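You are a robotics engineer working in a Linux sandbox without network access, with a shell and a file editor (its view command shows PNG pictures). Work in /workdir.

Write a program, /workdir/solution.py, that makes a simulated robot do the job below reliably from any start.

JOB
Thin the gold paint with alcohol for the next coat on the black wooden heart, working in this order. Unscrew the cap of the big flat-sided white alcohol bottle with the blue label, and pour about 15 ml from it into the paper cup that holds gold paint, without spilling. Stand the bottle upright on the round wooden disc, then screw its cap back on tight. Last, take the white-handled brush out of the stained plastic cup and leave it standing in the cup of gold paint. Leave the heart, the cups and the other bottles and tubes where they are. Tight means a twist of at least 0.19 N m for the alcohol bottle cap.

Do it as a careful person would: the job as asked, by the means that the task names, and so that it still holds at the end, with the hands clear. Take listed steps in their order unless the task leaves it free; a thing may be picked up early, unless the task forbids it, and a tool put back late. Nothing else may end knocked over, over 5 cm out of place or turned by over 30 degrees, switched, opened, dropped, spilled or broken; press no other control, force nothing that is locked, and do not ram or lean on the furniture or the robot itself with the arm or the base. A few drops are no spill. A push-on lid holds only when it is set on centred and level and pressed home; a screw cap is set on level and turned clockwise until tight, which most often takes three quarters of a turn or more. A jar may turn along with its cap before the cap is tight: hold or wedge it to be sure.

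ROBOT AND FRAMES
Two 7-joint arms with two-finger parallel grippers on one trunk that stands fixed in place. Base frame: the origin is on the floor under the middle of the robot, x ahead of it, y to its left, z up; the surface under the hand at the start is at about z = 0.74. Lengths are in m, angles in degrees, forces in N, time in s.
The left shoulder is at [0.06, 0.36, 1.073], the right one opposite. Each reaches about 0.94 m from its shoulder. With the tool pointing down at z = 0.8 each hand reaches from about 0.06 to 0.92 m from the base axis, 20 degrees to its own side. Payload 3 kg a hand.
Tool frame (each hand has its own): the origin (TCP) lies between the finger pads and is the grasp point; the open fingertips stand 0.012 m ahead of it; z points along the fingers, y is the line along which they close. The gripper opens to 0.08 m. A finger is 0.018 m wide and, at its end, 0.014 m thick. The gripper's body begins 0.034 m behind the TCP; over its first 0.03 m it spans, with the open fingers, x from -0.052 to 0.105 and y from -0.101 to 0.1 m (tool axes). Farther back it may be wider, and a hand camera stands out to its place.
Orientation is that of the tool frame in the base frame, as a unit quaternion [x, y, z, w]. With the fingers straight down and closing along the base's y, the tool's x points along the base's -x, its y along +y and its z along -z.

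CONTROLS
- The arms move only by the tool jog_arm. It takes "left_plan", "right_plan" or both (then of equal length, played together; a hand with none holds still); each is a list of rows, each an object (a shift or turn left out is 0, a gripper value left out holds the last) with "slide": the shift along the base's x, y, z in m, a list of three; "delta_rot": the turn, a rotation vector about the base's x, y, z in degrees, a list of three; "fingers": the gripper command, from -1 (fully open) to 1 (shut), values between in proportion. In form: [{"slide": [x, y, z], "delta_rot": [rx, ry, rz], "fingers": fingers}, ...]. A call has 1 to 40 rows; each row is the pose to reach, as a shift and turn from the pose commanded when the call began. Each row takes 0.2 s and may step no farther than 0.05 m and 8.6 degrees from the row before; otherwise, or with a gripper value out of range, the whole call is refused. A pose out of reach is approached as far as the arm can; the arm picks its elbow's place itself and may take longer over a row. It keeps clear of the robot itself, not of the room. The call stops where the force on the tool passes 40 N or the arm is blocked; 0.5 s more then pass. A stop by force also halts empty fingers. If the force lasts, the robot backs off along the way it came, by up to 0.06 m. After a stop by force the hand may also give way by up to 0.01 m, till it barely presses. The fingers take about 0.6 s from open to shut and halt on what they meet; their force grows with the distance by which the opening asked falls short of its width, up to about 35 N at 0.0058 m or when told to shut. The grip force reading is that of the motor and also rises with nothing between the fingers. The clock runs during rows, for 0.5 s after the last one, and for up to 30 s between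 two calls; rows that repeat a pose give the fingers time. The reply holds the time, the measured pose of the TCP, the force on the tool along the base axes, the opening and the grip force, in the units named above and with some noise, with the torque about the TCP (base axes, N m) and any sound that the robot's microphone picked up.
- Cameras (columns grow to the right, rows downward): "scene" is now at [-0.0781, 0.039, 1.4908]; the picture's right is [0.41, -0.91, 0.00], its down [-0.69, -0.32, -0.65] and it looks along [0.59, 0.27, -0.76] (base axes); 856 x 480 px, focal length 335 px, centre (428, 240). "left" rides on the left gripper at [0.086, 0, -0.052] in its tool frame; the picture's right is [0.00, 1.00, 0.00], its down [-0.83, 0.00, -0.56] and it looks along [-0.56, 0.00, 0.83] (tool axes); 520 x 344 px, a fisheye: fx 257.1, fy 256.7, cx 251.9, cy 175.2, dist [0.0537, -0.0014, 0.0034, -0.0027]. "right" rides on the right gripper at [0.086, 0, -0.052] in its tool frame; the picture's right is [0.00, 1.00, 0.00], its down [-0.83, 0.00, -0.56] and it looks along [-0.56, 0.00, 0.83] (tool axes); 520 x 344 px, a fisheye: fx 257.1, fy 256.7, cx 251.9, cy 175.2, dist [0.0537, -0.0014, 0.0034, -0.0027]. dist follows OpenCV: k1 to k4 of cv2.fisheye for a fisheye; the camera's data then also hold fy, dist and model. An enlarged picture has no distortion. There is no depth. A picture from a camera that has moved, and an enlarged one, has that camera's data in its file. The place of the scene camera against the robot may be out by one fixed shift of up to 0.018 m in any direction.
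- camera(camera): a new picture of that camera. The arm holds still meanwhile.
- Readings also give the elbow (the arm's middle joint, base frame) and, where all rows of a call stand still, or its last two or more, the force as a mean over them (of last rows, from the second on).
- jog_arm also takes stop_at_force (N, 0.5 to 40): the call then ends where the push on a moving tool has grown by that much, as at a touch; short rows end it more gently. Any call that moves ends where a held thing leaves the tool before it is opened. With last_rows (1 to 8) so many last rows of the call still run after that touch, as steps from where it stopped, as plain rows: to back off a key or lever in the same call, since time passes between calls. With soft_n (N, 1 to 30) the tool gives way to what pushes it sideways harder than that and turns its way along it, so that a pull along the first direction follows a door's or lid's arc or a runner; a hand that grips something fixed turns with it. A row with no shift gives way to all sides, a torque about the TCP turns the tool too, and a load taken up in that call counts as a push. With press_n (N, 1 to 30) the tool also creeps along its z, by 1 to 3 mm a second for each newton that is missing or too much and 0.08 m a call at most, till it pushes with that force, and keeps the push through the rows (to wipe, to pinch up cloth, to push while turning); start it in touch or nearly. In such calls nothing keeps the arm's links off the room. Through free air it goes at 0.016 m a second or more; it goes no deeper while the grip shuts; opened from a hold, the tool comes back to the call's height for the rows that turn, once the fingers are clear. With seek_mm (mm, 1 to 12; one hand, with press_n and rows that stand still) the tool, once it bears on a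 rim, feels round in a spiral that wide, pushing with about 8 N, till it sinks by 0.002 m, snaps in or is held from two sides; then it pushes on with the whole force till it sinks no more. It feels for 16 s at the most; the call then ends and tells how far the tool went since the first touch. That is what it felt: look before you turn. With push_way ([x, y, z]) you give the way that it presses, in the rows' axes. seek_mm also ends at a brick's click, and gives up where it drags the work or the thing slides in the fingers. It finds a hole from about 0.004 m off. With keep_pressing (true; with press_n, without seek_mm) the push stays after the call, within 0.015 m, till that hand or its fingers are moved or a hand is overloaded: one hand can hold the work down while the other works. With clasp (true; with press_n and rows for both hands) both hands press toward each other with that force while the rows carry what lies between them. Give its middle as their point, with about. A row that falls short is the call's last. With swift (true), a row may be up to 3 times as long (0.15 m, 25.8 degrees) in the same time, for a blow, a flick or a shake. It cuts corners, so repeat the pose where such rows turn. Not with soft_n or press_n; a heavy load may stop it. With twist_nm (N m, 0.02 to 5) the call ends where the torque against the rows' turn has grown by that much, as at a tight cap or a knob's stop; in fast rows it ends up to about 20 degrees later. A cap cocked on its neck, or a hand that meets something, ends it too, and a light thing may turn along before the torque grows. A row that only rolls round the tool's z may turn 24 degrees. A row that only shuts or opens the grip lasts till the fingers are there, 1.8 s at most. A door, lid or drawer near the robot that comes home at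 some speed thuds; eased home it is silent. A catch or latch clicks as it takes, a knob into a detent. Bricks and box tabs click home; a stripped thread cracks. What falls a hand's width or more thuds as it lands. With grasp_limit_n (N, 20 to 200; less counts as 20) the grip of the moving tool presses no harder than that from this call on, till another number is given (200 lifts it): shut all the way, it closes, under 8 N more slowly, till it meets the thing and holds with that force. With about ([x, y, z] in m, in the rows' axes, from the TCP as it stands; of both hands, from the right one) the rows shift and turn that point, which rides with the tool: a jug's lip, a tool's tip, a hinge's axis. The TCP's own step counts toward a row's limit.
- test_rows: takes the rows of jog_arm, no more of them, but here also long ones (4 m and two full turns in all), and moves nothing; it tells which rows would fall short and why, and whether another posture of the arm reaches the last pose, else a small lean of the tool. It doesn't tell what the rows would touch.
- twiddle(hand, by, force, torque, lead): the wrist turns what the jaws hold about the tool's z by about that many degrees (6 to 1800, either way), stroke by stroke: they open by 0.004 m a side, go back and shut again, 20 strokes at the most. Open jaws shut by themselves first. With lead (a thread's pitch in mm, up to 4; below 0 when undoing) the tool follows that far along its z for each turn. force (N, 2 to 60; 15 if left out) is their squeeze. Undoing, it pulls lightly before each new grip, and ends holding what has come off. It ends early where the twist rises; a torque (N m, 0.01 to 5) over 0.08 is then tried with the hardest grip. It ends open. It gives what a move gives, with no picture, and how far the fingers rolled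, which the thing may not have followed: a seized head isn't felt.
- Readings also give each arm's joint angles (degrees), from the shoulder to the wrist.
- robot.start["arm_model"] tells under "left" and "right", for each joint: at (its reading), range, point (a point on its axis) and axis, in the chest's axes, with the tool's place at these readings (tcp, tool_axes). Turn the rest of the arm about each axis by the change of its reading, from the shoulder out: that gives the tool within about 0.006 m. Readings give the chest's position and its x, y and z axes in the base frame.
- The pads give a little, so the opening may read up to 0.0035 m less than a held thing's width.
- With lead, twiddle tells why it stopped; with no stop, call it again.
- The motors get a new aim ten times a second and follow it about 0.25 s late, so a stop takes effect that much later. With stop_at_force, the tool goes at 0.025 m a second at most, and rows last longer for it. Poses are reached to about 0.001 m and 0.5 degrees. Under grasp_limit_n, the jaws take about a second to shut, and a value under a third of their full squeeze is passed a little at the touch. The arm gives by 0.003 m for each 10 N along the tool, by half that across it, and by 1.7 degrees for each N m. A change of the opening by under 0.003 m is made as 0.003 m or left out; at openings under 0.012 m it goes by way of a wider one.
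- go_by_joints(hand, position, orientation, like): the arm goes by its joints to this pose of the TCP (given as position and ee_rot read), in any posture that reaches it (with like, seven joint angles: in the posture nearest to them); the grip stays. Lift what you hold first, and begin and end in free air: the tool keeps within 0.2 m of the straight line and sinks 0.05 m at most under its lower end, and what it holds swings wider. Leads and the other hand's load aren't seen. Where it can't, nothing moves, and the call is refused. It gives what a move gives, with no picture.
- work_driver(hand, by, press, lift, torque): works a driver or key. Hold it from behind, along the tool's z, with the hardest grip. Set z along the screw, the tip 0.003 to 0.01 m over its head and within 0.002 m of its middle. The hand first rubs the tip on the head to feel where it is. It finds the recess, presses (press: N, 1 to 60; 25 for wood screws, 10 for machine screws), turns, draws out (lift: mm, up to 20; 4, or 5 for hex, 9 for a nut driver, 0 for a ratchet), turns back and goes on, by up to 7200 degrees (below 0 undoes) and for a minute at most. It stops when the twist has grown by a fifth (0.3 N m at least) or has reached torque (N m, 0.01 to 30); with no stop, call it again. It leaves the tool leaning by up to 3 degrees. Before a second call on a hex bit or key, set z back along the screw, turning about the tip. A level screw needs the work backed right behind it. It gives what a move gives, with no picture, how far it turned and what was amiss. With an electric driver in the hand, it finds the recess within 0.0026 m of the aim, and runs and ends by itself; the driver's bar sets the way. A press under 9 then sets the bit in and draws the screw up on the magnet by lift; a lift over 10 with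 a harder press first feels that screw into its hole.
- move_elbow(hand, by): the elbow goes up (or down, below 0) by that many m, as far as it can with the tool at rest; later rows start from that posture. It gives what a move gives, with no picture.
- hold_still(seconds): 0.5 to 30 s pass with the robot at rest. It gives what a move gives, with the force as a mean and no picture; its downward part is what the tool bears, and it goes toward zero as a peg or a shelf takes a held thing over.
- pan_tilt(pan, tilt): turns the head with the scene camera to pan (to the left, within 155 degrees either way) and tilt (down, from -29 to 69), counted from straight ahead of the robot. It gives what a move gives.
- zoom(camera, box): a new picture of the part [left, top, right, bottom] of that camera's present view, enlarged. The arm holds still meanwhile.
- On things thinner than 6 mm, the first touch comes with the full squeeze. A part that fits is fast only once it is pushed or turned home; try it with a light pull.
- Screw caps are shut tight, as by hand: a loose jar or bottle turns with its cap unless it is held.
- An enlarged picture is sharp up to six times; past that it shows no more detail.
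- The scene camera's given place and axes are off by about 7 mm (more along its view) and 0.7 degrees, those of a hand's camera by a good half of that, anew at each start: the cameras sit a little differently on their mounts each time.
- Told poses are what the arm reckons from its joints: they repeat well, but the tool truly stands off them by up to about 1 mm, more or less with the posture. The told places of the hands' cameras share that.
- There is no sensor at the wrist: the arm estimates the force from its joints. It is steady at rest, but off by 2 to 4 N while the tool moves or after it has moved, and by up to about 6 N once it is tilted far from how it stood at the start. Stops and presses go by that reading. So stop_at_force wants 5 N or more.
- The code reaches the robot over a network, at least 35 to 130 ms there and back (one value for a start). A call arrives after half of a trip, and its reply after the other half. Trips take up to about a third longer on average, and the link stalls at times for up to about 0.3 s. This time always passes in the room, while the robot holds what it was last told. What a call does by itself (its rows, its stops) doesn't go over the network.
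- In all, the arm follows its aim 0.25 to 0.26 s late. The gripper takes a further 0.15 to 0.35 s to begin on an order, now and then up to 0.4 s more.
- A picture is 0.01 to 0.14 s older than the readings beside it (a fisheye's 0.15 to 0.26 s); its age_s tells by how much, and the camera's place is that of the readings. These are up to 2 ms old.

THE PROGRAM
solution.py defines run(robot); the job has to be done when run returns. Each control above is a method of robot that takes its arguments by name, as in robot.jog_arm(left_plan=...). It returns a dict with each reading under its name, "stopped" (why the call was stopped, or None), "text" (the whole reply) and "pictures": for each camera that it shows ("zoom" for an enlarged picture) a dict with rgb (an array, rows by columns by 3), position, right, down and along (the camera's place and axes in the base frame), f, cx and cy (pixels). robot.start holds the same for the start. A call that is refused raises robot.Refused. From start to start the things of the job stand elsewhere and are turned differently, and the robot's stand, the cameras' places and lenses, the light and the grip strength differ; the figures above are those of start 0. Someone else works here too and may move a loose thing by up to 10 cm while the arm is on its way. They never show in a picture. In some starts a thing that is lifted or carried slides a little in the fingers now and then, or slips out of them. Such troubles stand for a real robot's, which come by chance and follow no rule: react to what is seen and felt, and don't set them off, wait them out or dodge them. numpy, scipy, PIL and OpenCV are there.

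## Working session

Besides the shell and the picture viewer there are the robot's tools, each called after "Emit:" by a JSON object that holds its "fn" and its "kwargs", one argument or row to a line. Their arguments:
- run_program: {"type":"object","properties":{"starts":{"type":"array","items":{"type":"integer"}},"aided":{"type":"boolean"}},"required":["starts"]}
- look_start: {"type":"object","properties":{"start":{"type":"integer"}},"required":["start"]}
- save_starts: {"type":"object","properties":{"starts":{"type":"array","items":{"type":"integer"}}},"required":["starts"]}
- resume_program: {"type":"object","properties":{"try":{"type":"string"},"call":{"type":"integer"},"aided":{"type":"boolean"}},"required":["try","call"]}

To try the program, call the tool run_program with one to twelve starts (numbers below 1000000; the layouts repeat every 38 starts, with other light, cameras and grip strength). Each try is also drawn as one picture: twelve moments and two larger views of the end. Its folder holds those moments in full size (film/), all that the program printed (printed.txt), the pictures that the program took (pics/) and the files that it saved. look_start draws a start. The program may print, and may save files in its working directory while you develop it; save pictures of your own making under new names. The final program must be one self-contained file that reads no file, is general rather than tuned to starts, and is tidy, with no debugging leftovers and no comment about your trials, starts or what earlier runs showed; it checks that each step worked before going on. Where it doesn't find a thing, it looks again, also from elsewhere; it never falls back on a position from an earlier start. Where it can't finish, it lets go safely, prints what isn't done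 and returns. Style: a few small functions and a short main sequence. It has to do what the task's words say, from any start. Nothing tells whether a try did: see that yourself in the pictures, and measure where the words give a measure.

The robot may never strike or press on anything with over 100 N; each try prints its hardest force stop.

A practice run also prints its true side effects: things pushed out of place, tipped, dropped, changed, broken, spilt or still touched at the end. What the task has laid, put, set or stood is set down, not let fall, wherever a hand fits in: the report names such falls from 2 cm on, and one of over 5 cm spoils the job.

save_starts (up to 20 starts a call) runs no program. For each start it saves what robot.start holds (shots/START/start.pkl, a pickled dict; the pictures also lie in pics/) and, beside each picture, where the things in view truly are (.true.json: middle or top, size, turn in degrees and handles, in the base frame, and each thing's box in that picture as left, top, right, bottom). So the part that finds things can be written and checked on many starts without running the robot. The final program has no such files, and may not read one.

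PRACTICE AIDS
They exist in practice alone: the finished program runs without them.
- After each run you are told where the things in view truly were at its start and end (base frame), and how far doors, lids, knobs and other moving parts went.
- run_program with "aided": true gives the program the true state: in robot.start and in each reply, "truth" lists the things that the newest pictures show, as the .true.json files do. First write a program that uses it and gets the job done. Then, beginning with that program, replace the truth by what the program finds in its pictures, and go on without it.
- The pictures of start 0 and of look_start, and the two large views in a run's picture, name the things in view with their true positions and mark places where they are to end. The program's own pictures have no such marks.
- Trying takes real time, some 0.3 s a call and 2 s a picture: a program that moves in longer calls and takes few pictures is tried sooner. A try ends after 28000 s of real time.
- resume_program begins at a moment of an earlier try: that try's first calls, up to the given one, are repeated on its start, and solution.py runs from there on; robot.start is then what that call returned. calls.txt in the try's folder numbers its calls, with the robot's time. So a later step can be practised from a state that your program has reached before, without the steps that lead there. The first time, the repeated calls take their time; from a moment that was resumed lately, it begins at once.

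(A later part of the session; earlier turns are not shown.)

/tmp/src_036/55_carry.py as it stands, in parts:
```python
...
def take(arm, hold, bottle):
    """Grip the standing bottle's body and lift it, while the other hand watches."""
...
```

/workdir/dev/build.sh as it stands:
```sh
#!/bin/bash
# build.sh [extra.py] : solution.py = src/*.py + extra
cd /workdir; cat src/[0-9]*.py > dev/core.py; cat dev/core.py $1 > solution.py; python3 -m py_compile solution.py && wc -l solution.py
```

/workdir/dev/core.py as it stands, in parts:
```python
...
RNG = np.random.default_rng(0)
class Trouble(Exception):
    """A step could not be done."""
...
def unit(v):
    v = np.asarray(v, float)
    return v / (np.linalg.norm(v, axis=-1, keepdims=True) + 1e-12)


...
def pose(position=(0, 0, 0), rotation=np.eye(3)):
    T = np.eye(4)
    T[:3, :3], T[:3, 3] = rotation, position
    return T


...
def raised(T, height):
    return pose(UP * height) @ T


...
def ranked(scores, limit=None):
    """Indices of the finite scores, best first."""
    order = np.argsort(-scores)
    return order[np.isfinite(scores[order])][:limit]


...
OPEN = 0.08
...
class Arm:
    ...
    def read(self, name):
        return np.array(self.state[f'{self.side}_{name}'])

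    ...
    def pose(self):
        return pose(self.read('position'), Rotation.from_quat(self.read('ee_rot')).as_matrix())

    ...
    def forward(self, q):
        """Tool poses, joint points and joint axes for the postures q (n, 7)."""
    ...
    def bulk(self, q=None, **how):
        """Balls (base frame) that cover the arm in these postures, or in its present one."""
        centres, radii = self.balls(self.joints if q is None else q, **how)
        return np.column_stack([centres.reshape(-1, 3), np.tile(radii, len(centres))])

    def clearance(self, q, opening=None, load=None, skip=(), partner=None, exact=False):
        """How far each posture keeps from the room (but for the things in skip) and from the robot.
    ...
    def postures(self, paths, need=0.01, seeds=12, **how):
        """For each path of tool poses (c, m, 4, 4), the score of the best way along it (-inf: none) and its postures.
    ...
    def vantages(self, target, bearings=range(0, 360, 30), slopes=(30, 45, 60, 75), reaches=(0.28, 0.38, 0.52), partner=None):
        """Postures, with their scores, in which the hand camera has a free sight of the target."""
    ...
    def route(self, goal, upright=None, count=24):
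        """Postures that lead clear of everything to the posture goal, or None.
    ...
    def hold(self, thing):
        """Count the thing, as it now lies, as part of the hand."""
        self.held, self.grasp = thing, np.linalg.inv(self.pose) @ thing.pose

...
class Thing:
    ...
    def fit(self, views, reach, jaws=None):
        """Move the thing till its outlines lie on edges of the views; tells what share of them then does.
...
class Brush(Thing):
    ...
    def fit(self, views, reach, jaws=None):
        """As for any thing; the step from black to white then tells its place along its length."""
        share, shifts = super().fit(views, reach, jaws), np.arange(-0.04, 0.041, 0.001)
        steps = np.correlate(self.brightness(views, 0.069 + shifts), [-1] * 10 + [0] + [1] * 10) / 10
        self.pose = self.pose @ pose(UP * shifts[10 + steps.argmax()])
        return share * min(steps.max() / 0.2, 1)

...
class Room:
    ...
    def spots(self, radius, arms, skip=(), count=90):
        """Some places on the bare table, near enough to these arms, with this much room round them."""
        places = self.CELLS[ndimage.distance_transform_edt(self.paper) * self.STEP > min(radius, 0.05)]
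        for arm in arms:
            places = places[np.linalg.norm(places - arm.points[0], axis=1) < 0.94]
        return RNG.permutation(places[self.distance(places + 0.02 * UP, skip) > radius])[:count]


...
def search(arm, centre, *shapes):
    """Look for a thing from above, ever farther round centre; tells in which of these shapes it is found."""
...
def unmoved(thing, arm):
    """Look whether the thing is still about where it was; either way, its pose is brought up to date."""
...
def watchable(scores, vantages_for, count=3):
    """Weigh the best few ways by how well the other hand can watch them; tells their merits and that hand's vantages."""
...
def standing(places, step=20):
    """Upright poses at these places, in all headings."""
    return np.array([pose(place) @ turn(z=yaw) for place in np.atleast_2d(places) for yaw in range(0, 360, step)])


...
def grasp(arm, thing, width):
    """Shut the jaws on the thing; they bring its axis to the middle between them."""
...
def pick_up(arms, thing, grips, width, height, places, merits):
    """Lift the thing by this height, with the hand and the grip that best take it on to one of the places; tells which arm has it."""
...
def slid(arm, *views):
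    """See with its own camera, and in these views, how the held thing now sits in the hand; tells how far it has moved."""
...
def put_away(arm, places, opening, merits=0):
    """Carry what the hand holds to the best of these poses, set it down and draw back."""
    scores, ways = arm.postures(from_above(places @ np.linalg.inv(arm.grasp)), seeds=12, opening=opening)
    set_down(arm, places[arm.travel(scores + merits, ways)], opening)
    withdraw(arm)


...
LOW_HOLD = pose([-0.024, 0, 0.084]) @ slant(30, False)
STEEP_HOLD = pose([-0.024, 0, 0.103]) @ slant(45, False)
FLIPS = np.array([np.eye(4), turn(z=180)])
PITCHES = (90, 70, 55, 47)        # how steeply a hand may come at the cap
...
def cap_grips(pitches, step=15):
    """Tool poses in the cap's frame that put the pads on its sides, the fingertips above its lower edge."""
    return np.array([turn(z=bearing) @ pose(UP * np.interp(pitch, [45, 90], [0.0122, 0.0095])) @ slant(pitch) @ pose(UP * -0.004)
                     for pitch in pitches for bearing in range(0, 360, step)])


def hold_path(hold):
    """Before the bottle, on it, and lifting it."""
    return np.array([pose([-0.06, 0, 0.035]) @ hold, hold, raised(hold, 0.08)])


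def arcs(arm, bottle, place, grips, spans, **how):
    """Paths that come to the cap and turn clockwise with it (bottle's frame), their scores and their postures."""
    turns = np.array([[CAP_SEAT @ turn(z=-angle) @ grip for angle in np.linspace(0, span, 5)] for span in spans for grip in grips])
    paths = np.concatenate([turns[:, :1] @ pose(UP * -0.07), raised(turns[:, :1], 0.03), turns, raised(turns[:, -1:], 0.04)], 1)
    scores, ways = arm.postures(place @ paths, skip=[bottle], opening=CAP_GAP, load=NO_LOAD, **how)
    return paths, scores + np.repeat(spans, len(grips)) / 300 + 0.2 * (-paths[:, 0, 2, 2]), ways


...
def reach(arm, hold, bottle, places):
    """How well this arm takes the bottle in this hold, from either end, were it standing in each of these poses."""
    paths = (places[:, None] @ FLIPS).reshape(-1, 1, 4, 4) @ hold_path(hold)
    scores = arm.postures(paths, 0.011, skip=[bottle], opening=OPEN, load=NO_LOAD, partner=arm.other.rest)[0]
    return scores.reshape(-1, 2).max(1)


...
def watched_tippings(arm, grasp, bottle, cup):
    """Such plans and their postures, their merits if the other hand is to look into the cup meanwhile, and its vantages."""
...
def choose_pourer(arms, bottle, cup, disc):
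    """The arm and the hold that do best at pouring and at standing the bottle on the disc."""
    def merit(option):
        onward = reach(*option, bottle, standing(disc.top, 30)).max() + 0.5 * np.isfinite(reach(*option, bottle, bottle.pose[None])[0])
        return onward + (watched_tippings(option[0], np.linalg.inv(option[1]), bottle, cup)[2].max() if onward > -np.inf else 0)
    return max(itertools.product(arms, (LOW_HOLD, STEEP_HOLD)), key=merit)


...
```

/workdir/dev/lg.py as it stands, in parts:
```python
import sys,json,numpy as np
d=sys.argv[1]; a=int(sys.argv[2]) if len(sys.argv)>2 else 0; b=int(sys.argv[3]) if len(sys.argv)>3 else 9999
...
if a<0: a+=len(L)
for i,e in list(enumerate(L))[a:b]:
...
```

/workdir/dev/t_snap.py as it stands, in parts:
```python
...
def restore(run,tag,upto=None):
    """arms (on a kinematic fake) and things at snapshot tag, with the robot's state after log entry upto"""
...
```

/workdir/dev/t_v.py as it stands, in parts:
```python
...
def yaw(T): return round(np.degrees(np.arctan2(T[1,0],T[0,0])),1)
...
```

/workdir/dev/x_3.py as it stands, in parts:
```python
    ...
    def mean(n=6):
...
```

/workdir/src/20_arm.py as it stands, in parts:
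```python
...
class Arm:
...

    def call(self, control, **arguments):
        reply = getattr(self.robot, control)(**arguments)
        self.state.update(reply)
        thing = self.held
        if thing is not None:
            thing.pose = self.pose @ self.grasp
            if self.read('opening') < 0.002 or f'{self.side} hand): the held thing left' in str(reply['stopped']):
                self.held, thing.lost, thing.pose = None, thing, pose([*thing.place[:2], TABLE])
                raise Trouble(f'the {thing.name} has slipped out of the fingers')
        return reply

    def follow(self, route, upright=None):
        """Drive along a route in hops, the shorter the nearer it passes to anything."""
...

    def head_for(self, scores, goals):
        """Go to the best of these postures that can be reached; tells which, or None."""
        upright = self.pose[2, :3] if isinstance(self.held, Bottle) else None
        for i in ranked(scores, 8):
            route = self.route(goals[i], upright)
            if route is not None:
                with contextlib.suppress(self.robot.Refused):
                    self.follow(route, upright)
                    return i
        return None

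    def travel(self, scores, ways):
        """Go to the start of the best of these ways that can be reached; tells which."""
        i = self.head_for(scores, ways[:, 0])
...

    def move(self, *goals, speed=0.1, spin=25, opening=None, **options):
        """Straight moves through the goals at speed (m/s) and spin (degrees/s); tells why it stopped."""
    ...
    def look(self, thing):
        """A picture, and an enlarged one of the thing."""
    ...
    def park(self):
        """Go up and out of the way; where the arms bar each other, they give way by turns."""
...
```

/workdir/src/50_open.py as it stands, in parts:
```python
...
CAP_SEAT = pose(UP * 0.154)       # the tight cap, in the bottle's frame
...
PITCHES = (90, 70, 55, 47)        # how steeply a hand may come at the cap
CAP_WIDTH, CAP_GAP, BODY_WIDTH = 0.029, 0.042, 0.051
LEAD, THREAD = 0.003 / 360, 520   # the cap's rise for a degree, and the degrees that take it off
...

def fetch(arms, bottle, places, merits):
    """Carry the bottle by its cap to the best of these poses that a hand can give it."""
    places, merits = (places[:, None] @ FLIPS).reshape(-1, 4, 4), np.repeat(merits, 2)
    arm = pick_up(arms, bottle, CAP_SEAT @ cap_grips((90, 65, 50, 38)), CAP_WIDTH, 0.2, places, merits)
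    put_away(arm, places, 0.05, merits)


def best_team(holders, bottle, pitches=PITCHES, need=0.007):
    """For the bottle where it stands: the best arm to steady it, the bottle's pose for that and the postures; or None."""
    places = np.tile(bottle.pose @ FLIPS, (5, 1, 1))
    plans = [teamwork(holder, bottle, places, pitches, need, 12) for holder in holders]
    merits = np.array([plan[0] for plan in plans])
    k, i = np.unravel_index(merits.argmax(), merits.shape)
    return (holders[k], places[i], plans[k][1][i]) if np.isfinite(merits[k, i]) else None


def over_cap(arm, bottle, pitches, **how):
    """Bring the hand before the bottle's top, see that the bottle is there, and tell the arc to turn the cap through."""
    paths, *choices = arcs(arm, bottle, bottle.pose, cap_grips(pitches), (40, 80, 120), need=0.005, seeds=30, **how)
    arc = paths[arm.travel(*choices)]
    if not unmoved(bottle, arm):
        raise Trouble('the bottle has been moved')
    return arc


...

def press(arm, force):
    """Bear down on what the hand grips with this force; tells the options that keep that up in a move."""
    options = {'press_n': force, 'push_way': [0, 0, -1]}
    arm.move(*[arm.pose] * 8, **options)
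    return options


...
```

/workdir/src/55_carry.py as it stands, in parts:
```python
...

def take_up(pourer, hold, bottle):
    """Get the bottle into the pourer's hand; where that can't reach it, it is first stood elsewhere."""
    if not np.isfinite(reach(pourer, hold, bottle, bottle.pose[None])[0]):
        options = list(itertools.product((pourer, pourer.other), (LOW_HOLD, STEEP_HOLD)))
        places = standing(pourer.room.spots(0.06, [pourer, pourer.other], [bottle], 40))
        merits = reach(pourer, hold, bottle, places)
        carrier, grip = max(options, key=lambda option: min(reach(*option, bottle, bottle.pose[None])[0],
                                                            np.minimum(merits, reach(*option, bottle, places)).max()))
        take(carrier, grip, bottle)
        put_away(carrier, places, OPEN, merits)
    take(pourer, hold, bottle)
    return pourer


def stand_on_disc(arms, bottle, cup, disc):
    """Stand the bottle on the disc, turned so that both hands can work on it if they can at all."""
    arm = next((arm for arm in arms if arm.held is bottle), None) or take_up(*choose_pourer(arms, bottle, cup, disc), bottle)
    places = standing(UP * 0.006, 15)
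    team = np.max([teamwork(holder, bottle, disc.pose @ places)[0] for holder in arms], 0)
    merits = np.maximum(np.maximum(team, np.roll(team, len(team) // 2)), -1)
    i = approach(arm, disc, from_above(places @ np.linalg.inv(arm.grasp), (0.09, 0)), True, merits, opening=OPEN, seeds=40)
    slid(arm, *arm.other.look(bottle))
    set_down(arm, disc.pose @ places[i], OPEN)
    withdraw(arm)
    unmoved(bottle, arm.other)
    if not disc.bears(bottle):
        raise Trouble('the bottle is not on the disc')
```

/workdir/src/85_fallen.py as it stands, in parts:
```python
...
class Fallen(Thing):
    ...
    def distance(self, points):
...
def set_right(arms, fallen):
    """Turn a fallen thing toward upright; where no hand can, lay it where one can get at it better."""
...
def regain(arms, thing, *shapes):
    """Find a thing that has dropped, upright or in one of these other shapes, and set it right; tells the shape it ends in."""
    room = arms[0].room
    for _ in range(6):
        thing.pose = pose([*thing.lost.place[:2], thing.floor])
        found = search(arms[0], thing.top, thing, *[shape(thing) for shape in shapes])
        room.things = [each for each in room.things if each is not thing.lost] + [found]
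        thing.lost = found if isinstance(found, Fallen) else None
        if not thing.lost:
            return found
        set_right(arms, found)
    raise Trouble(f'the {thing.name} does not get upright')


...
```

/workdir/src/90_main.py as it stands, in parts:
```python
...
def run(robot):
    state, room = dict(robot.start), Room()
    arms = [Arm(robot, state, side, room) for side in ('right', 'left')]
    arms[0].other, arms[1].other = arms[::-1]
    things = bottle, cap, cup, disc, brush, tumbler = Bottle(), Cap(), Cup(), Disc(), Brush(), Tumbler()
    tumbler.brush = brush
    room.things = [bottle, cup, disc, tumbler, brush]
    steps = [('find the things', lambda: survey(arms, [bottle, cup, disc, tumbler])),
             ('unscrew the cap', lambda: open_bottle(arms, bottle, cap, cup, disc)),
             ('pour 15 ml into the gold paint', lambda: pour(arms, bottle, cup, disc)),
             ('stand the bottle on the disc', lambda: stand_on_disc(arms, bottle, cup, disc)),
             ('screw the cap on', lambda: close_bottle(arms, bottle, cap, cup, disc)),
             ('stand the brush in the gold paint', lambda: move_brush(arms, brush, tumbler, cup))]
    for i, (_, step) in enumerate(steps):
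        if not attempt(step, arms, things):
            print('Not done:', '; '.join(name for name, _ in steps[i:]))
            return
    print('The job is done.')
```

```bash
cd /workdir; cp runs/040_start66/survey.pkl dev/cache/66.pkl; cp runs/040_start67/survey.pkl dev/cache/67.pkl; cp runs/040_start68/survey.pkl dev/cache/68.pkl; dev/build.sh; cat dev/t_snap.py dev/world.py; grep -n "class Fake" -A45 dev/*.py | head -90; python3 dev/lg.py 040_start66 -150 | cut -c1-150 | grep -v "camera\|zoom" | head -60
```

```text
2012 solution.py
from t_v import *
import fake
def restore(run,tag,upto=None):
    """arms (on a kinematic fake) and things at snapshot tag, with the robot's state after log entry upto"""
    n=int(run.split('start')[-1]); s=pickle.load(open(f'/workdir/runs/{run}/snap_{tag}.pkl','rb')); robot=fake.Fake(n%38)
    robot.st.update(s['state'])
    if upto is not None:
        for e in [json.loads(l) for l in open(f'/workdir/runs/{run}/log.jsonl')][:upto]: robot.st.update({k:v for k,v in e['r'].items() if k!='refused'})
    state=dict(robot.st); room=Room(); arms=[Arm(robot,state,side,room) for side in('right','left')]; arms[0].other,arms[1].other=arms[::-1]
    brush=Brush(); things=[Bottle(),Cap(),Cup(),Disc(),brush,Tumbler()]; things[5].brush=brush
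    room.things=[things[i] for i in s['inroom']]; room.points,room.white,room.paper,room.known,h=s['room']
    for t,v in zip(things,s['things']): vars(t).update({a:b for a,b in v.items() if a!='brush'})
    room.set_height(h)
    for a,(i,g,m) in zip(arms,s['held']): a.held=None if i is None else things[i]; a.grasp=g; a.mount=m
    return arms,things
if __name__=='__main__':
    arms,things=restore('024_start55',5,506)
    things[4].pose=things[2].pose@things[2].rest
    for a in arms:
        print(a.side,a.joints,a.pose[:3,3],a.clearance(np.array([a.joints,PARKED])),[a.route(PARKED) is not None for _ in range(3)])
from t_fit import *
def stand(n):
    """table frame -> base frame of layout n"""
    b=truth.things(n%38)['art brush']; a=round((b['yaw']-179)/45)*45
    return pose([*b['centre'][:2],0])@turn(z=a)
def all_things(n):
    T=true_things(n); S=stand(n)
    T['brush']=Brush(S@pose([0,-0.040,0.7447])@turn(x=-30)); T['tumbler']=Tumbler(); T["tumbler"].brush=T["brush"]; T['tumbler'].pose=S@pose([0,-0.026,TABLE]); return T
def synthetic(n):
    W=np.load('/workdir/dev/world.npz'); room=Room(); T=all_things(n); room.things=list(T.values())
    P=apply(np.linalg.inv(stand(n)),Room.CELLS.reshape(-1,3)); ij=((P[:,:2]-W['o'])/0.003).round().astype(int).clip(0,len(W['h'])-1)
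    h=W['h'][ij[:,0],ij[:,1]].reshape(room.paper.shape); room.paper=W['p'][ij[:,0],ij[:,1]].reshape(room.paper.shape)
    room.set_height(h); return room,T
if __name__=='__main__':
    o=np.array([-1.1,-1.2]); g=np.stack(np.broadcast_arrays(o[0]+np.arange(700)[:,None]*0.003,o[1]+np.arange(700)*0.003,TABLE),-1)
    H=[];PP=[]
    for d in sorted(glob.glob('/workdir/runs/012_*')):
        n=int(d.split('start')[-1]); V,arms=cached(d); room=Room(); room.things=list(all_things(n).values()); st=[V[i:i+3] for i in range(0,len(V),3)]; room.survey(st)
        B=apply(stand(n),g); ij=room.index(B).round().astype(int)[...,:2].clip(0,len(room.paper)-1)
        ok=(sights(st,Room.CELLS+0.18*UP)>1.5)[ij[...,0],ij[...,1]]&(B[...,0]>0.2)
        H.append(np.where(ok,room.height[ij[...,0],ij[...,1]],np.nan)); PP.append(room.paper[ij[...,0],ij[...,1]]); print(d,flush=True)
    h=np.nan_to_num(np.nanpercentile(H,65,axis=0),nan=TABLE); p=np.mean(PP,0)>0.3
    np.savez('world.npz',h=h,p=p&(h<TABLE+0.014),o=o)
dev/fake.py:4:class Fake:
dev/fake.py-5-    """kinematic stand-in for the robot"""
dev/fake.py-6-    class Refused(Exception): pass
dev/fake.py-7-    def __init__(s,n):
dev/fake.py-8-        s.start=truth.start(n); s.st={k:v for k,v in s.start.items() if k!='pictures'}
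dev/fake.py-9-        s.arms={h:core.Arm(None,s.st,h,None) for h in('left','right')}; s.n=0
dev/fake.py-10-    def _set(s,h,q):
dev/fake.py-11-        T=s.arms[h].forward(q)[0][0]
dev/fake.py-12-        s.st[h+'_joint angles']=q.tolist(); s.st[h+'_position']=T[:3,3].tolist(); s.st[h+'_ee_rot']=Rotation.from_matrix(T[:3,:3]).as_quat().tolist()
dev/fake.py-13-    def go_by_joints(s,hand,position,orientation,like):
dev/fake.py-14-        s._set(hand,np.array(like)); s.st['clock']+=1.5; s.n+=1; return dict(s.st,stopped=None)
dev/fake.py-15-    def jog_arm(s,left_plan=None,right_plan=None,**k):
dev/fake.py-16-        for h,pl in(('left',left_plan),('right',right_plan)):
dev/fake.py-17-            if not pl: continue
dev/fake.py-18-            a=s.arms[h]; T0=a.pose; q=a.joints[None]
dev/fake.py-19-            for r in pl:
dev/fake.py-20-                G=core.pose(T0[:3,3]+r.get('slide',[0,0,0]),core.turn(*r.get('delta_rot',[0,0,0]))[:3,:3]@T0[:3,:3])
dev/fake.py-21-                q,ok=a.inverse(G[None],q)
dev/fake.py-22-                if 'fingers' in r: s.st[h+'_opening']=(1-r['fingers'])*0.04
dev/fake.py-23-            s._set(h,q[0]); s.st['clock']+=0.2*len(pl)+0.5
dev/fake.py-24-        s.n+=1
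dev/fake.py-25-        return dict(s.st,stopped=None,text='' if ok[0] else 'out of reach')
dev/fake.py-26-    def camera(s,camera): return {'pictures':{}}
dev/fake.py-27-def _cam(s,camera):
dev/fake.py-28-    p=dict(s.start['pictures'][camera]); T=s.arms[camera].pose@core.CAMERA
dev/fake.py-29-    p.update(position=T[:3,3],right=T[:3,0],down=T[:3,1],along=T[:3,2]); return {'pictures':{camera:p}}
dev/fake.py-30-Fake.camera=_cam
dev/fake.py-31-Fake.hold_still=lambda s,seconds: dict(s.st,stopped=None)
611 hold_still 1019.6
612 jog_ar l 1020.4 [0.3412, 0.122, 0.8651] F [3.3, 1.8, 2.5] T [-0.34, 0.24, 0.57] o 0.08 1r f=-1.0  
613 go_by_ l 1021.9 [0.5029, 0.2562, 0.9682] F [3.0, 0.5, 1.6] T [-0.07, 0.15, 0.47] o 0.08   
614 go_by_ l 1024.2 [0.5341, 0.4335, 1.0604] F [5.3, 2.0, 2.5] T [-0.29, 0.36, 0.29] o 0.08   
615 go_by_ l 1026.5 [0.3866, 0.5832, 1.1851] F [2.9, -1.2, 2.0] T [0.08, 0.22, 0.21] o 0.08   
616 go_by_ l 1028.0 [0.3261, 0.5825, 1.2213] F [2.9, 0.5, 2.2] T [-0.06, 0.23, 0.16] o 0.08   
617 hold_still 1029.6
618 go_by_ r 1042.6 [0.454, -0.2664, 0.8901] F [-2.2, 1.8, 0.7] T [-0.06, -0.25, 0.07] o 0.0282   
619 go_by_ r 1043.7 [0.4037, -0.1977, 0.8154] F [-1.1, 0.5, 0.2] T [-0.05, -0.2, -0.03] o 0.0282   
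620 jog_ar r 1045.7 [0.4036, -0.1962, 0.7957] F [-2.6, 1.5, 1.4] T [-0.13, -0.3, 0.21] o 0.0282 3r s=[ 0.     0.001 -0.02 ] d=[-0.035 -0.069  0.006]  
621 jog_ar r 1050.9 [0.4036, -0.1961, 0.7554] F [-1.5, 0.4, 0.8] T [0.0, -0.18, 0.19] o 0.0282 28r s=[ 0.     0.    -0.055] d=[0. 0. 0.] {'stop_at_for
622 jog_ar r 1052.0 [0.4035, -0.1961, 0.7554] F [-1.8, 0.8, 0.1] T [-0.03, -0.22, 0.19] o 0.0282 8r s=[ 0.    -0.    -0.015] d=[0. 0. 0.] {'stop_at_fo
623 jog_ar r 1053.2 [0.4035, -0.1961, 0.7554] F [-1.5, 0.7, -0.2] T [-0.06, -0.29, 0.22] o 0.0501 1r f=-0.25  
624 jog_ar r 1054.9 [0.4236, -0.1852, 0.8176] F [-2.4, 0.3, 0.2] T [0.0, -0.25, -0.04] o 0.0501 6r s=[0.02  0.012 0.063] d=[0. 0. 0.]  
625 go_by_ r 1057.7 [0.4642, -0.4473, 1.0506] F [-1.1, 0.8, -0.3] T [-0.15, -0.12, -0.02] o 0.0501   
626 go_by_ r 1060.1 [0.3261, -0.5841, 1.2213] F [0.7, 0.7, -0.4] T [-0.14, 0.14, -0.06] o 0.0501   
627 jog_ar r 1067.8 [0.3261, -0.5841, 1.2212] F [0.8, 0.5, -0.4] T [-0.12, 0.13, -0.04] o 0.0501 1r f=-0.25  
628 go_by_ r 1070.6 [0.4523, -0.262, 0.885] F [-1.9, -2.0, 0.3] T [0.2, -0.37, 0.03] o 0.0501   
629 go_by_ r 1071.9 [0.4038, -0.197, 0.8151] F [-1.7, 0.0, 0.8] T [-0.09, -0.21, 0.04] o 0.0501   
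630 hold_still 1073.0
633 jog_ar r 1075.2 [0.4039, -0.197, 0.7649] F [-1.3, 1.3, 1.5] T [-0.2, -0.24, 0.23] o 0.0501 6r s=[ 0.    0.   -0.05] d=[ 0.002  0.045 -0.033]  
634 jog_ar r 1077.3 [0.4043, -0.1968, 0.7554] F [-0.3, 0.2, 1.3] T [0.01, -0.05, -0.04] o 0.0499 6r s=[ 0.    0.   -0.01] d=[0. 0. 0.] {'stop_at_force
635 jog_ar r 1078.1 [0.4042, -0.1969, 0.7554] F [-0.3, 0.0, 0.9] T [-0.01, -0.01, -0.04] o 0.0501 1r s=[-0. -0. -0.] d=[-0.028  0.106 -0.009] {'stop_a
636 jog_ar r 1079.9 [0.4042, -0.1963, 0.7554] F [-0.1, 1.5, 4.3] T [-0.04, -0.29, -0.1] o 0.028 1r f=1.0  
637 jog_ar r 1081.3 [0.4041, -0.1966, 0.7703] F [-1.2, 0.2, 0.4] T [-0.17, -0.18, -0.16] o 0.028 4r s=[0.    0.    0.015] d=[0. 0. 0.]  
638 jog_ar r 1082.4 [0.4034, -0.1967, 0.8151] F [-1.3, 1.6, -0.7] T [-0.16, -0.14, 0.01] o 0.028 3r s=[0.    0.    0.045] d=[ 0.037 -0.139 -0.019]  
639 go_by_ r 1084.8 [0.4141, -0.5236, 1.1313] F [-1.1, 1.7, -0.4] T [-0.2, -0.12, -0.08] o 0.028   
640 go_by_ r 1086.3 [0.3259, -0.5838, 1.2215] F [-1.1, 1.0, -0.4] T [-0.06, -0.05, -0.03] o 0.028   
641 jog_ar l 1087.1 [0.3264, 0.5823, 1.2211] F [2.2, -0.4, 2.4] T [-0.17, 0.24, 0.39] o 0.08 1r f=-1.0  
642 go_by_ l 1089.9 [0.4602, 0.4189, 1.1081] F [2.5, 0.2, 1.1] T [-0.17, 0.15, 0.33] o 0.08   
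643 go_by_ l 1091.9 [0.4525, 0.2372, 0.9884] F [4.4, 2.3, 2.2] T [-0.33, 0.25, 0.48] o 0.08   
644 go_by_ l 1093.4 [0.3766, 0.1437, 0.898] F [2.2, 2.8, 3.2] T [-0.34, 0.13, 0.66] o 0.08   
645 go_by_ l 1094.5 [0.3404, 0.1224, 0.8651] F [1.9, 1.6, 3.7] T [-0.35, 0.04, 0.51] o 0.08   
646 hold_still 1098.5
647 jog_ar l 1099.2 [0.3403, 0.1221, 0.8647] F [1.5, 1.6, 4.2] T [-0.42, 0.01, 0.45] o 0.08 1r f=-1.0  
648 go_by_ l 1101.6 [0.4551, 0.1933, 0.9903] F [4.0, 1.8, 1.1] T [-0.32, 0.23, 0.43] o 0.08   
649 go_by_ l 1103.9 [0.4646, 0.4488, 1.1545] F [1.4, -0.6, 1.7] T [0.0, 0.14, 0.13] o 0.08   
650 go_by_ l 1105.9 [0.3257, 0.5832, 1.2216] F [2.4, -0.7, 0.1] T [-0.06, 0.22, 0.1] o 0.08   
651 hold_still 1107.5
652 go_by_ r 1119.8 [0.4832, -0.3224, 0.8679] F [-2.0, 0.3, 1.1] T [0.05, -0.47, 0.04] o 0.028   
653 go_by_ r 1120.9 [0.4645, -0.2747, 0.8151] F [-1.8, -0.3, 1.6] T [0.03, -0.44, 0.12] o 0.028   
654 jog_ar r 1122.1 [0.4641, -0.2745, 0.7952] F [-2.8, 0.7, 0.6] T [-0.22, -0.43, 0.29] o 0.028 3r s=[-0.    0.   -0.02] d=[-0.066  0.228  0.121]  
655 jog_ar r 1127.2 [0.4641, -0.2746, 0.7555] F [-2.2, 0.6, 1.3] T [-0.06, -0.24, 0.11] o 0.028 28r s=[ 0.     0.    -0.055] d=[0. 0. 0.] {'stop_at_fo
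656 jog_ar r 1128.4 [0.464, -0.2745, 0.7555] F [-1.8, -0.2, 0.8] T [-0.05, -0.35, -0.01] o 0.028 8r s=[ 0.     0.    -0.015] d=[0. 0. 0.] {'stop_at_fo
657 jog_ar r 1129.5 [0.4641, -0.2745, 0.7555] F [-1.8, -0.1, 0.7] T [-0.03, -0.29, 0.02] o 0.0499 1r f=-0.25  
658 jog_ar r 1131.5 [0.484, -0.2632, 0.8183] F [-2.6, 0.5, -0.2] T [-0.09, -0.32, -0.06] o 0.0499 6r s=[0.02  0.012 0.063] d=[0. 0. 0.]  
659 go_by_ r 1134.1 [0.4193, -0.5408, 1.1297] F [-0.6, 0.5, -1.5] T [-0.02, 0.01, -0.01] o 0.0499   
660 go_by_ r 1135.5 [0.3256, -0.5839, 1.2214] F [1.1, 1.8, -1.6] T [0.01, 0.11, 0.0] o 0.0499   
661 jog_ar r 1144.1 [0.3257, -0.5838, 1.2215] F [1.2, 1.5, -1.3] T [-0.05, 0.02, -0.01] o 0.0499 1r f=-0.25  
662 go_by_ r 1146.9 [0.5, -0.3369, 0.8806] F [-1.0, 0.9, -0.1] T [-0.15, -0.3, -0.02] o 0.0499   
663 go_by_ r 1148.1 [0.4644, -0.2752, 0.8142] F [-1.6, 0.2, 0.6] T [0.07, -0.27, 0.07] o 0.0499   
664 hold_still 1149.2
667 jog_ar r 1151.5 [0.4639, -0.2763, 0.7656] F [-0.4, 0.6, 1.0] T [-0.19, -0.08, 0.02] o 0.0499 6r s=[-0.   -0.   -0.05] d=[0.005 0.141 0.171]  
668 jog_ar r 1153.2 [0.464, -0.2764, 0.7554] F [-2.7, 0.7, 3.5] T [-0.08, -0.41, 0.02] o 0.0499 6r s=[ 0.    0.   -0.01] d=[0. 0. 0.] {'stop_at_force'
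669 jog_ar r 1154.9 [0.464, -0.2764, 0.7554] F [-1.7, 0.6, 1.8] T [-0.08, -0.41, 0.0] o 0.0282 1r f=1.0  
670 jog_ar r 1156.3 [0.4641, -0.2763, 0.7703] F [-1.5, 0.7, -0.7] T [-0.06, -0.27, -0.03] o 0.0282 4r s=[0.    0.    0.015] d=[0. 0. 0.]  
671 jog_ar r 1157.5 [0.4637, -0.2768, 0.8149] F [-2.1, 0.1, -1.1] T [0.08, -0.16, -0.14] o 0.0282 3r s=[-0.    -0.     0.045] d=[0. 0. 0.]  
672 go_by_ r 1160.8 [0.3766, -0.5682, 1.1727] F [0.1, 0.7, -0.9] T [-0.12, 0.04, -0.05] o 0.0282   
673 go_by_ r 1161.8 [0.3263, -0.5833, 1.2213] F [0.9, 0.8, -1.9] T [-0.08, 0.13, -0.17] o 0.0282   
674 jog_ar l 1162.6 [0.3265, 0.583, 1.2216] F [0.6, -1.8, 3.5] T [0.16, 0.09, 0.13] o 0.08 1r f=-1.0  
```

```bash
cd /workdir; cat > dev/t_g1.py <<'E'
from t_snap import *
import time
arms,things=restore('040_start66',4,646); bottle,cap,cup,disc,brush,tumbler=things; R_,L_=arms
print(R_.joints,L_.joints,bottle.place,yaw(bottle.pose))
room=R_.room; room.things.remove(cap); cap.pose=R_.pose@np.linalg.inv(cap_grips([55])[0]); R_.hold(cap)
for p in PITCHES:
    paths,sc,ways=arcs(R_,bottle,bottle.pose,cap_grips([p]),(40,80,120),need=0.005,seeds=30)
    o=ranked(sc,8); t=time.time()
    print(p,np.isfinite(sc).sum(),sc[o].round(2),R_.clearance(ways[o,0]).round(3) if len(o) else '',[R_.route(ways[i,0]) is not None for i in o],round(time.time()-t))
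    if len(o): print(ways[o[:3],0].round(),R_.forward(ways[o[:3],0])[0][:,:3,3].round(3))
E
/tmp/py t_g1.py
```

```text
[-38.1 -37.8  -1.4 131.8  -0.9  86.2 -39.2] [  30.2   27.7   16.8  119.7  -16.1   94.4 -181.5] [0.2979 0.1938 0.746 ] 120.7
90 0 []  [] 0
70 0 []  [] 0
55 3 [1.13 1.01 0.96] [0.017 0.006 0.011] [False, False, False] 2
[[ 74.  17.   6. 113. -43.  61. -61.]
 [ 75.  23.   6. 103. -37.  72. -53.]
 [ 24.  22.  58. 120. -64.  61. -61.]] [[0.257 0.204 0.972]
 [0.261 0.215 0.972]
 [0.255 0.193 0.972]]
47 0 []  [] 0
```

```bash
cd /workdir; cat > dev/t_g2.py <<'E'
from t_snap import *
import time
arms,things=restore('040_start68',2); bottle,cap,cup,disc,brush,tumbler=things; R_,L_=arms
print(R_.joints,L_.joints,bottle.place,yaw(bottle.pose),cap.place,cup.place,disc.place)
for a in arms:
  for h,n in((LOW_HOLD,'low'),(STEEP_HOLD,'steep')):
    print(a.side,n,reach(a,h,bottle,bottle.pose[None]),reach(a,h,bottle,standing(disc.top,30)).max().round(2),watched_tippings(a,np.linalg.inv(h),bottle,cup)[2].max().round(2))
arm,hold=choose_pourer(arms,bottle,cup,disc); print(arm.side,hold is LOW_HOLD)
for k in range(3):
    sc,ways=arm.postures(bottle.pose@FLIPS[:,None]@hold_path(hold),skip=[bottle],need=0.006,seeds=60,opening=OPEN)
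    print(sc,ways[:,0].round(),arm.clearance(ways[:,0]),[arm.route(ways[i,0]) is not None for i in ranked(sc)])
    m,v=watchable(sc,lambda i: arm.other.vantages(bottle.top,partner=arm.bulk(ways[i]))); print(m)
E
/tmp/py t_g2.py; python3 dev/lg.py 040_start68 -30 | cut -c1-130 | tail -16
```

```text
[-39.3 -38.   -0.4 132.   -0.3  85.8 -39.8] [-17.3 -38.1  -0.5 132.1  -0.2  85.9 -17.8] [0.3589 0.074  0.74  ] -160.4 [ 0.456 -0.06   0.74 ] [ 0.7603 -0.1014  0.74  ] [ 0.2932 -0.2702  0.74  ]
right low [-inf] 1.43 -0.37
right steep [-inf] 1.18 -0.47
left low [-inf] 1.44 -0.26
left steep [-inf] 1.45 0.3
left False
[0.8041   -inf] [[  24.   21.   -1.  121.   30.   76. -155.]
 [   0.    0.    0.    0.    0.    0.    0.]] [0.011  0.0523] [True]
[2.1408   -inf]
[0.8042   -inf] [[  24.   21.   -1.  121.   30.   76. -155.]
 [   0.    0.    0.    0.    0.    0.    0.]] [0.011  0.0523] [True]
[2.1584   -inf]
[0.8044   -inf] [[  24.   21.   -1.  121.   30.   76. -155.]
 [   0.    0.    0.    0.    0.    0.    0.]] [0.011  0.0523] [True]
[2.1482   -inf]
374 jog_ar l 660.2 [0.3902, 0.4667, 1.2212] F [0.3, -3.4, 0.5] T [0.13, 0.03, 0.02] o 0.0795 1r f=-1.0  
375 jog_ar l 691.0 [0.3902, 0.4667, 1.2212] F [0.0, -3.5, 0.2] T [0.15, 0.01, 0.0] o 0.0795 1r f=-1.0  
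376 hold_still 692.8
377 jog_ar r 693.6 [0.3269, -0.583, 1.2213] F [0.1, -0.2, 0.7] T [0.03, 0.24, -0.01] o 0.08 1r f=-1.0  
378 hold_still 695.1
379 jog_ar l 695.9 [0.3902, 0.4667, 1.2212] F [0.0, -3.4, 0.2] T [0.14, 0.0, 0.02] o 0.0795 1r f=-1.0  
380 jog_ar l 726.7 [0.3902, 0.4667, 1.2212] F [0.1, -3.3, 0.2] T [0.15, 0.02, 0.02] o 0.0795 1r f=-1.0  
381 hold_still 728.4
382 jog_ar r 729.2 [0.3269, -0.583, 1.2213] F [0.1, -0.1, 0.8] T [0.02, 0.23, -0.02] o 0.08 1r f=-1.0  
383 hold_still 730.8
384 jog_ar l 731.6 [0.3902, 0.4667, 1.2212] F [0.0, -3.3, 0.2] T [0.14, 0.0, 0.02] o 0.0795 1r f=-1.0  
385 jog_ar l 762.4 [0.3902, 0.4667, 1.2212] F [-0.1, -3.2, 0.1] T [0.12, -0.02, 0.04] o 0.0795 1r f=-1.0  
386 hold_still 764.2
387 jog_ar r 765.0 [0.3269, -0.583, 1.2213] F [0.2, -0.1, 1.0] T [0.02, 0.25, 0.0] o 0.08 1r f=-1.0  
388 hold_still 766.6
389 jog_ar l 767.4 [0.3902, 0.4667, 1.2212] F [-0.1, -3.3, 0.2] T [0.12, 0.01, 0.03] o 0.0795 1r f=-1.0  
```

```bash
cd /workdir; grep -o "<[^>]*> Trouble: [^.]*" runs/03[3-6]*/printed.txt | cut -c1-200; cat dev/t_plan.py; ls dev/cache
```

```text
runs/033_start103/printed.txt:< pour dose dose t=661> Trouble: the bottle has slid too far to go on pouring
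runs/033_start112/printed.txt:< pour over_cup check_hold t=515> Trouble: the bottle is sliding out of the fingers
runs/033_start112/printed.txt:< move_brush approach t=1190> Trouble: the stained cup with the brush does not stay in its place
runs/033_start88/printed.txt:< pour take_up take lift t=573> Trouble: the right hand is stopped as it lifts
runs/033_start88/printed.txt:< close_bottle steady over_cap travel t=970> Trouble: the right arm finds no clear way
runs/033_start98/printed.txt:< survey survey park head_for follow t=6> Trouble: the left arm was stopped on its way: stopped (left hand): the force on the tool passed its limit at 40 N (the readings a
runs/033_start98/printed.txt:< survey survey tour travel head_for follow t=138> Trouble: the left arm was stopped on its way: stopped (left hand): the arm was blocked (hand on something outside); the 
runs/034_start40/printed.txt:< open_bottle fetch lift t=275> Trouble: the left hand is stopped as it lifts
runs/034_start40/printed.txt:< open_bottle lay_down put_away travel head_for follow t=554> Trouble: the left arm was stopped on its way: stopped (left hand): the held thing left the tool; the commande
runs/034_start44/printed.txt:< pour dose dose check_hold t=731> Trouble: the bottle is sliding out of the fingers
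runs/035_start48/printed.txt:< close_bottle set_cap_on set_cap_on t=922> Trouble: the cap has slid in the fingers
runs/035_start48/printed.txt:< close_bottle steady over_cap travel t=1007> Trouble: the left arm finds no clear way
runs/035_start49/printed.txt:< open_bottle fetch lift t=276> Trouble: the left hand is stopped as it lifts
runs/035_start49/printed.txt:< open_bottle fetch approach travel t=526> Trouble: the right arm finds no clear way
runs/035_start49/printed.txt:< open_bottle fetch approach travel t=562> Trouble: the right arm finds no clear way
runs/035_start54/printed.txt:< close_bottle pick_cap grasp t=973> Trouble: the fingers miss the cap
runs/035_start54/printed.txt:< close_bottle pick_cap grasp t=1038> Trouble: the fingers miss the cap
runs/035_start54/printed.txt:< close_bottle pick_cap grasp t=1071> Trouble: the fingers miss the cap
runs/036_start58/printed.txt:< open_bottle fetch lift move call t=306> Trouble: the alcohol bottle has slipped out of the fingers
from world import *
import fake,core,time
def setup(n):
    room,T=synthetic(n); T['tumbler'].brush=T['brush']; T['cap']=Cap()
    robot=fake.Fake(n%38); state=dict(robot.start)
    R,L=arms=[Arm(robot,state,s,room) for s in('right','left')]; L.other,R.other=R,L
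    if n>37:
        c=pickle.load(open(f'/workdir/dev/cache/{n}.pkl','rb'))
        room.points,room.white,room.paper,room.known=c['points'].astype(float),c['white'],c['paper'],c['known']; room.set_height(c['height'])
    return robot,room,T,arms
core.unmoved=lambda t,a:True
core.grasp=lambda arm,t,w:(arm.grip(w),arm.hold(t),True)[2]
core.Arm.lower=lambda s,d:(s.move(raised(s.pose,-(d-0.01))),True)[1]
core.Arm.picture=lambda s:None
core.Thing.fit=lambda s,*a,**k:1
_grip=core.Arm.grip
core.Arm.grip=lambda s,o,**k:_grip(s,o or 0.029)
_travel=core.Arm.travel
def travel(s,scores,ways):
    try: return _travel(s,scores,ways)
    except Trouble:
        print('   travel failed',s.side,'finite',np.isfinite(scores).sum(),'of',len(scores),'best',scores.max(),'own gap',s.clearance(s.joints).round(3),'goal gap',s.clearance(ways[ranked(scores,3),0]).round(3) if np.isfinite(scores).any() else '',s.joints.round(),ways[scores.argmax(),0].round(),s.pose[:3,3].round(2)); raise
core.Arm.travel=travel
core.Arm.look=lambda s,t:[None,None]
core.slid=lambda a,*v:0
def why(arm,paths,**how):
    s,w=arm.postures(paths,need=-0.05,seeds=20,**how); print('  why',np.isfinite(s).sum())
    for i in ranked(s,3):
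        g=arm.clearance(w[i],exact=True,**how); k=g.argmin(); c,r=arm.balls(w[i,k],how.get('opening'),how.get('load')); c=c[0]
        d=arm.room.distance(c,[*how.get('skip',()),arm.held])-r; d[:2]=1; j=d.argmin(); o=ball_distance(c,np.vstack([arm.other.column,arm.other.bulk()]))-r
        print('   ',round(s[i],2),'step',k,g.round(3),w[i,k].round(),'room ball',j,c[j].round(3),d[j].round(3),'other',o.min().round(3),'table',(c[:,2]-r-TABLE)[:39].min().round(3))
103.pkl
112.pkl
38.pkl
38.png
40.pkl
41.pkl
41.png
42.pkl
43.pkl
43.png
44.pkl
45.pkl
46.pkl
46.png
47.pkl
47.png
48.pkl
49.pkl
51.pkl
51.png
52.pkl
53.pkl
54.pkl
55.pkl
55.png
56.pkl
57.pkl
58.pkl
59.pkl
60.pkl
61.pkl
61.png
62.pkl
63.pkl
64.pkl
64.png
66.pkl
67.pkl
68.pkl
69.pkl
69.png
74.pkl
74.png
75.pkl
75.png
77.pkl
88.pkl
b51.stash
c0.3743.stash
```

```bash
cd /workdir; grep -ho "dose [^\]]*\][^\]]*final \[[^\]]*\]" runs/03[2-6]*/printed.txt runs/040*/printed.txt | head -0; python3 - <<'E'
import re,glob,numpy as np
A=[]
for f in sorted(glob.glob('/workdir/runs/03[2-6]*/printed.txt')+glob.glob('/workdir/runs/04*/printed.txt')):
    s=open(f).read()
    m=re.search(r'([\d.]+):([\d.]+)/([\d.]+) (?:slid[^;]*; )?paint ([\d.]+) h ([\d.]+) final \[([^\]]*)\]',s)
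    if m: fin=[float(x) for x in m[6].split(',')]; print(f.split('/')[-2],*m.groups()[1:4],fin,end=' | '); A.append((float(m[2]),float(m[3]),np.mean(fin),float(m[4])))
A=np.array(A); print('\n',len(A),A.mean(0),A.std(0))
E
```

```text
036_start56 15.1 14.9 13.0 [15.1] | 036_start57 15.0 14.9 11.8 [14.2] | 036_start58 15.3 15.1 11.8 [15.0] | 036_start59 16.2 15.2 13.0 [15.8] | 036_start62 14.7 14.8 12.7 [14.7] | 036_start63 15.3 14.3 11.5 [15.3] | 040_start57 15.7 15.3 12.1 [17.5] | 040_start66 15.8 15.3 12.7 [17.6] | 040_start67 20.0 19.0 12.1 [15.3] | 
 9 [15.9        15.42222222 15.61111111 12.3       ] [1.51143787 1.29852718 1.11598929 0.52915026]
```

```bash
cd /workdir; cat > /tmp/e.py <<'E'
import sys; sys.path.insert(0,'/tmp'); from sub import *
sub('20_arm.py','''    def call(self, control, **arguments):''','''    def detour(self, goal):
        """A route through a narrow pass, or None: trees of short clear stretches grow from both ends till they meet."""
        ends = np.array([self.joints, goal])
        least, trees = self.clearance(ends) - 0.002, [[end[None]] for end in ends]
        for side in (0, 1) * 40 * int(least[1] > 0):
            tips, others = (np.array([branch[-1] for branch in trees[k]]) for k in (side, 1 - side))
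            met = spatial.distance.cdist(others, tips).min(1).argsort()[:5]
            aims = RNG.normal(RNG.choice(np.vstack([tips, others]), 60), 25).clip(self.low + 4, self.high - 4)
            aims = np.vstack([others[met], aims])
            near = spatial.distance.cdist(aims, tips).argmin(1)
            shifts = (aims - tips[near])[:, None]
            lines = tips[near, None] + unit(shifts) * np.minimum(np.linalg.norm(shifts, axis=2), np.arange(1.5, 31, 1.5))[..., None]
            need = np.minimum(0.02, (least + 0.0004 * np.linalg.norm(lines[:, :, None] - ends, axis=3)).min(2))
            counts = np.cumprod(self.clearance(lines.reshape(-1, 7)).reshape(need.shape) > need, 1).sum(1)
            for i in np.flatnonzero(counts):
                branch = np.vstack([trees[side][near[i]], lines[i, :counts[i]]])
                if i < len(met) and np.allclose(branch[-1], aims[i]):
                    return np.vstack([branch, trees[1 - side][met[i]][::-1]])[::1 - 2 * side]
                trees[side].append(branch)
        return None

    def call(self, control, **arguments):''')
cut('20_arm.py','    def head_for(self','    def travel(','''    def head_for(self, scores, goals):
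        """Go to the best of these postures that can be reached; tells which, or None."""
        upright = self.pose[2, :3] if isinstance(self.held, Bottle) else None
        direct = ((i, self.route(goals[i], upright)) for i in ranked(scores, 8))
        winding = ((i, self.detour(goals[i])) for i in ranked(scores, 3 * (upright is None)))
        for i, route in itertools.chain(direct, winding):
            if route is not None:
                with contextlib.suppress(self.robot.Refused):
                    self.follow(route, upright)
                    return i
        return None

''')
cut('50_open.py','def fetch(','def best_team','''def fetch(arms, bottle, places, merits):
    """Carry the bottle by its cap or its neck to the best of these poses that a hand can give it."""
    places, merits = (places[:, None] @ FLIPS).reshape(-1, 4, 4), np.repeat(merits, 2)
    seat, width = (CAP_SEAT, CAP_WIDTH) if bottle.capped else (raised(CAP_SEAT, -0.003), NECK_WIDTH)
    arm = pick_up(arms, bottle, seat @ cap_grips((90, 65, 50, 38)), width, 0.2, places, merits)
    put_away(arm, places, 0.05, merits)


''')
sub('50_open.py',"CAP_WIDTH, CAP_GAP, BODY_WIDTH = 0.029, 0.042, 0.051","CAP_WIDTH, CAP_GAP, NECK_WIDTH, BODY_WIDTH = 0.029, 0.042, 0.0228, 0.051")
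cut('50_open.py','def over_cap(','def press(','''def expect(bottle, arm):
    if not unmoved(bottle, arm):
        raise Trouble('the bottle has been moved')


def over_cap(arm, bottle, pitches, **how):
    """Bring the hand before the bottle's top, see that the bottle is there, and tell the arc to turn the cap through."""
    paths, *choices = arcs(arm, bottle, bottle.pose, cap_grips(pitches), (40, 80, 120), need=0.005, seeds=30, **how)
    arc = paths[arm.travel(*choices)]
    expect(bottle, arm)
    return arc


def steady(holder, place, way, bottle, pitches=PITCHES):
    """Grip the standing bottle's body, with the other hand ready over its top; tells that hand's arc.

    That hand comes first, unless it then bars the way."""
    bottle.pose, partner = place, holder.bulk(way[:2], opening=OPEN)
    holder.park()
    holder.grip(OPEN)
    arc = over_cap(holder.other, bottle, pitches, partner=partner)
    if holder.head_for(np.zeros(1), way[:1]) is None:
        holder.other.park()
        holder.travel(np.zeros(1), way[None])
        arc = over_cap(holder.other, bottle, pitches, partner=partner)
    else:
        expect(bottle, holder.other)
    holder.move(*bottle.pose @ hold_path(LOW_HOLD)[:2], speed=0.06)
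    grasp(holder, bottle, BODY_WIDTH)
    bottle.fit(holder.other.look(bottle), 0.004)
    holder.hold(bottle)
    return arc


''')
cut('55_carry.py','def take_up(','def stand_on_disc','''def shift_for(pourer, hold, bottle):
    """Stand the bottle where this arm can take it in this hold; if no hand gets at its body, it goes by its neck."""
    arms = [pourer, pourer.other]
    places = standing(pourer.room.spots(0.06, arms, [bottle], 40))
    merits = reach(pourer, hold, bottle, places)
    options = list(itertools.product(arms, (LOW_HOLD, STEEP_HOLD)))
    scores = [min(reach(*option, bottle, bottle.pose[None])[0], np.minimum(merits, reach(*option, bottle, places)).max())
              for option in options]
    if max(scores) > -np.inf:
        carrier, grip = options[np.argmax(scores)]
        take(carrier, grip, bottle)
        put_away(carrier, places, OPEN, merits)
    else:
        chosen = np.argsort(-merits)[:40]
        fetch(arms, bottle, places[chosen], merits[chosen])


def take_up(pourer, hold, bottle):
    """Get the bottle into the pourer's hand; where that can't reach it, it is first stood elsewhere."""
    if not np.isfinite(reach(pourer, hold, bottle, bottle.pose[None])[0]):
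        shift_for(pourer, hold, bottle)
    take(pourer, hold, bottle)
    return pourer


''')
sub('85_fallen.py','''        set_right(arms, found)
''','''        if isinstance(found, LyingBottle) and not thing.capped:
            print('Not done without spilling: the open bottle has fallen over.')
        set_right(arms, found)
''')
sub('90_main.py',"print('The job is done.')","print('All steps are done.')")
E
python3 /tmp/e.py; dev/build.sh; cat > dev/t_g3.py <<'E'
from t_snap import *
import time
for order in (0,1):
  arms,things=restore('040_start66',4,646); bottle,cap,cup,disc,brush,tumbler=things; R_,L_=arms
  room=R_.room; room.things.remove(cap); cap.pose=R_.pose@np.linalg.inv(cap_grips([55])[0]); R_.hold(cap)
  paths,sc,ways=arcs(R_,bottle,bottle.pose,cap_grips([55]),(40,80,120),need=0.005,seeds=30); o=ranked(sc,8); qL=L_.joints
  if order==0:
    for i in o:
        t=time.time(); r=R_.detour(ways[i,0]); n=R_.robot.n
        print('detour',None if r is None else (len(r),R_.clearance(r).min().round(3),np.ptp(R_.forward(r)[0][:,:3,3],axis=0).round(2)),round(time.time()-t,1))
    if r is not None: R_.follow(r); print('hops',R_.robot.n-n)
  else:
    L_.park(); print(R_.head_for(sc,ways[:,0])); t=time.time(); print('direct',L_.route(qL) is not None, 'detour',L_.detour(qL) is not None,time.time()-t)
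    L_.head_for(np.zeros(1),qL[None]); n=R_.robot.n; t=time.time(); L_.park(); R_.park(); print('parked',R_.robot.n-n,time.time()-t)
E
/tmp/py t_g3.py
```

```text
2059 solution.py
detour None 3.7
detour None 3.8
detour None 3.8
None
direct True detour True 0.31832289695739746
parked 4 0.16704297065734863
```

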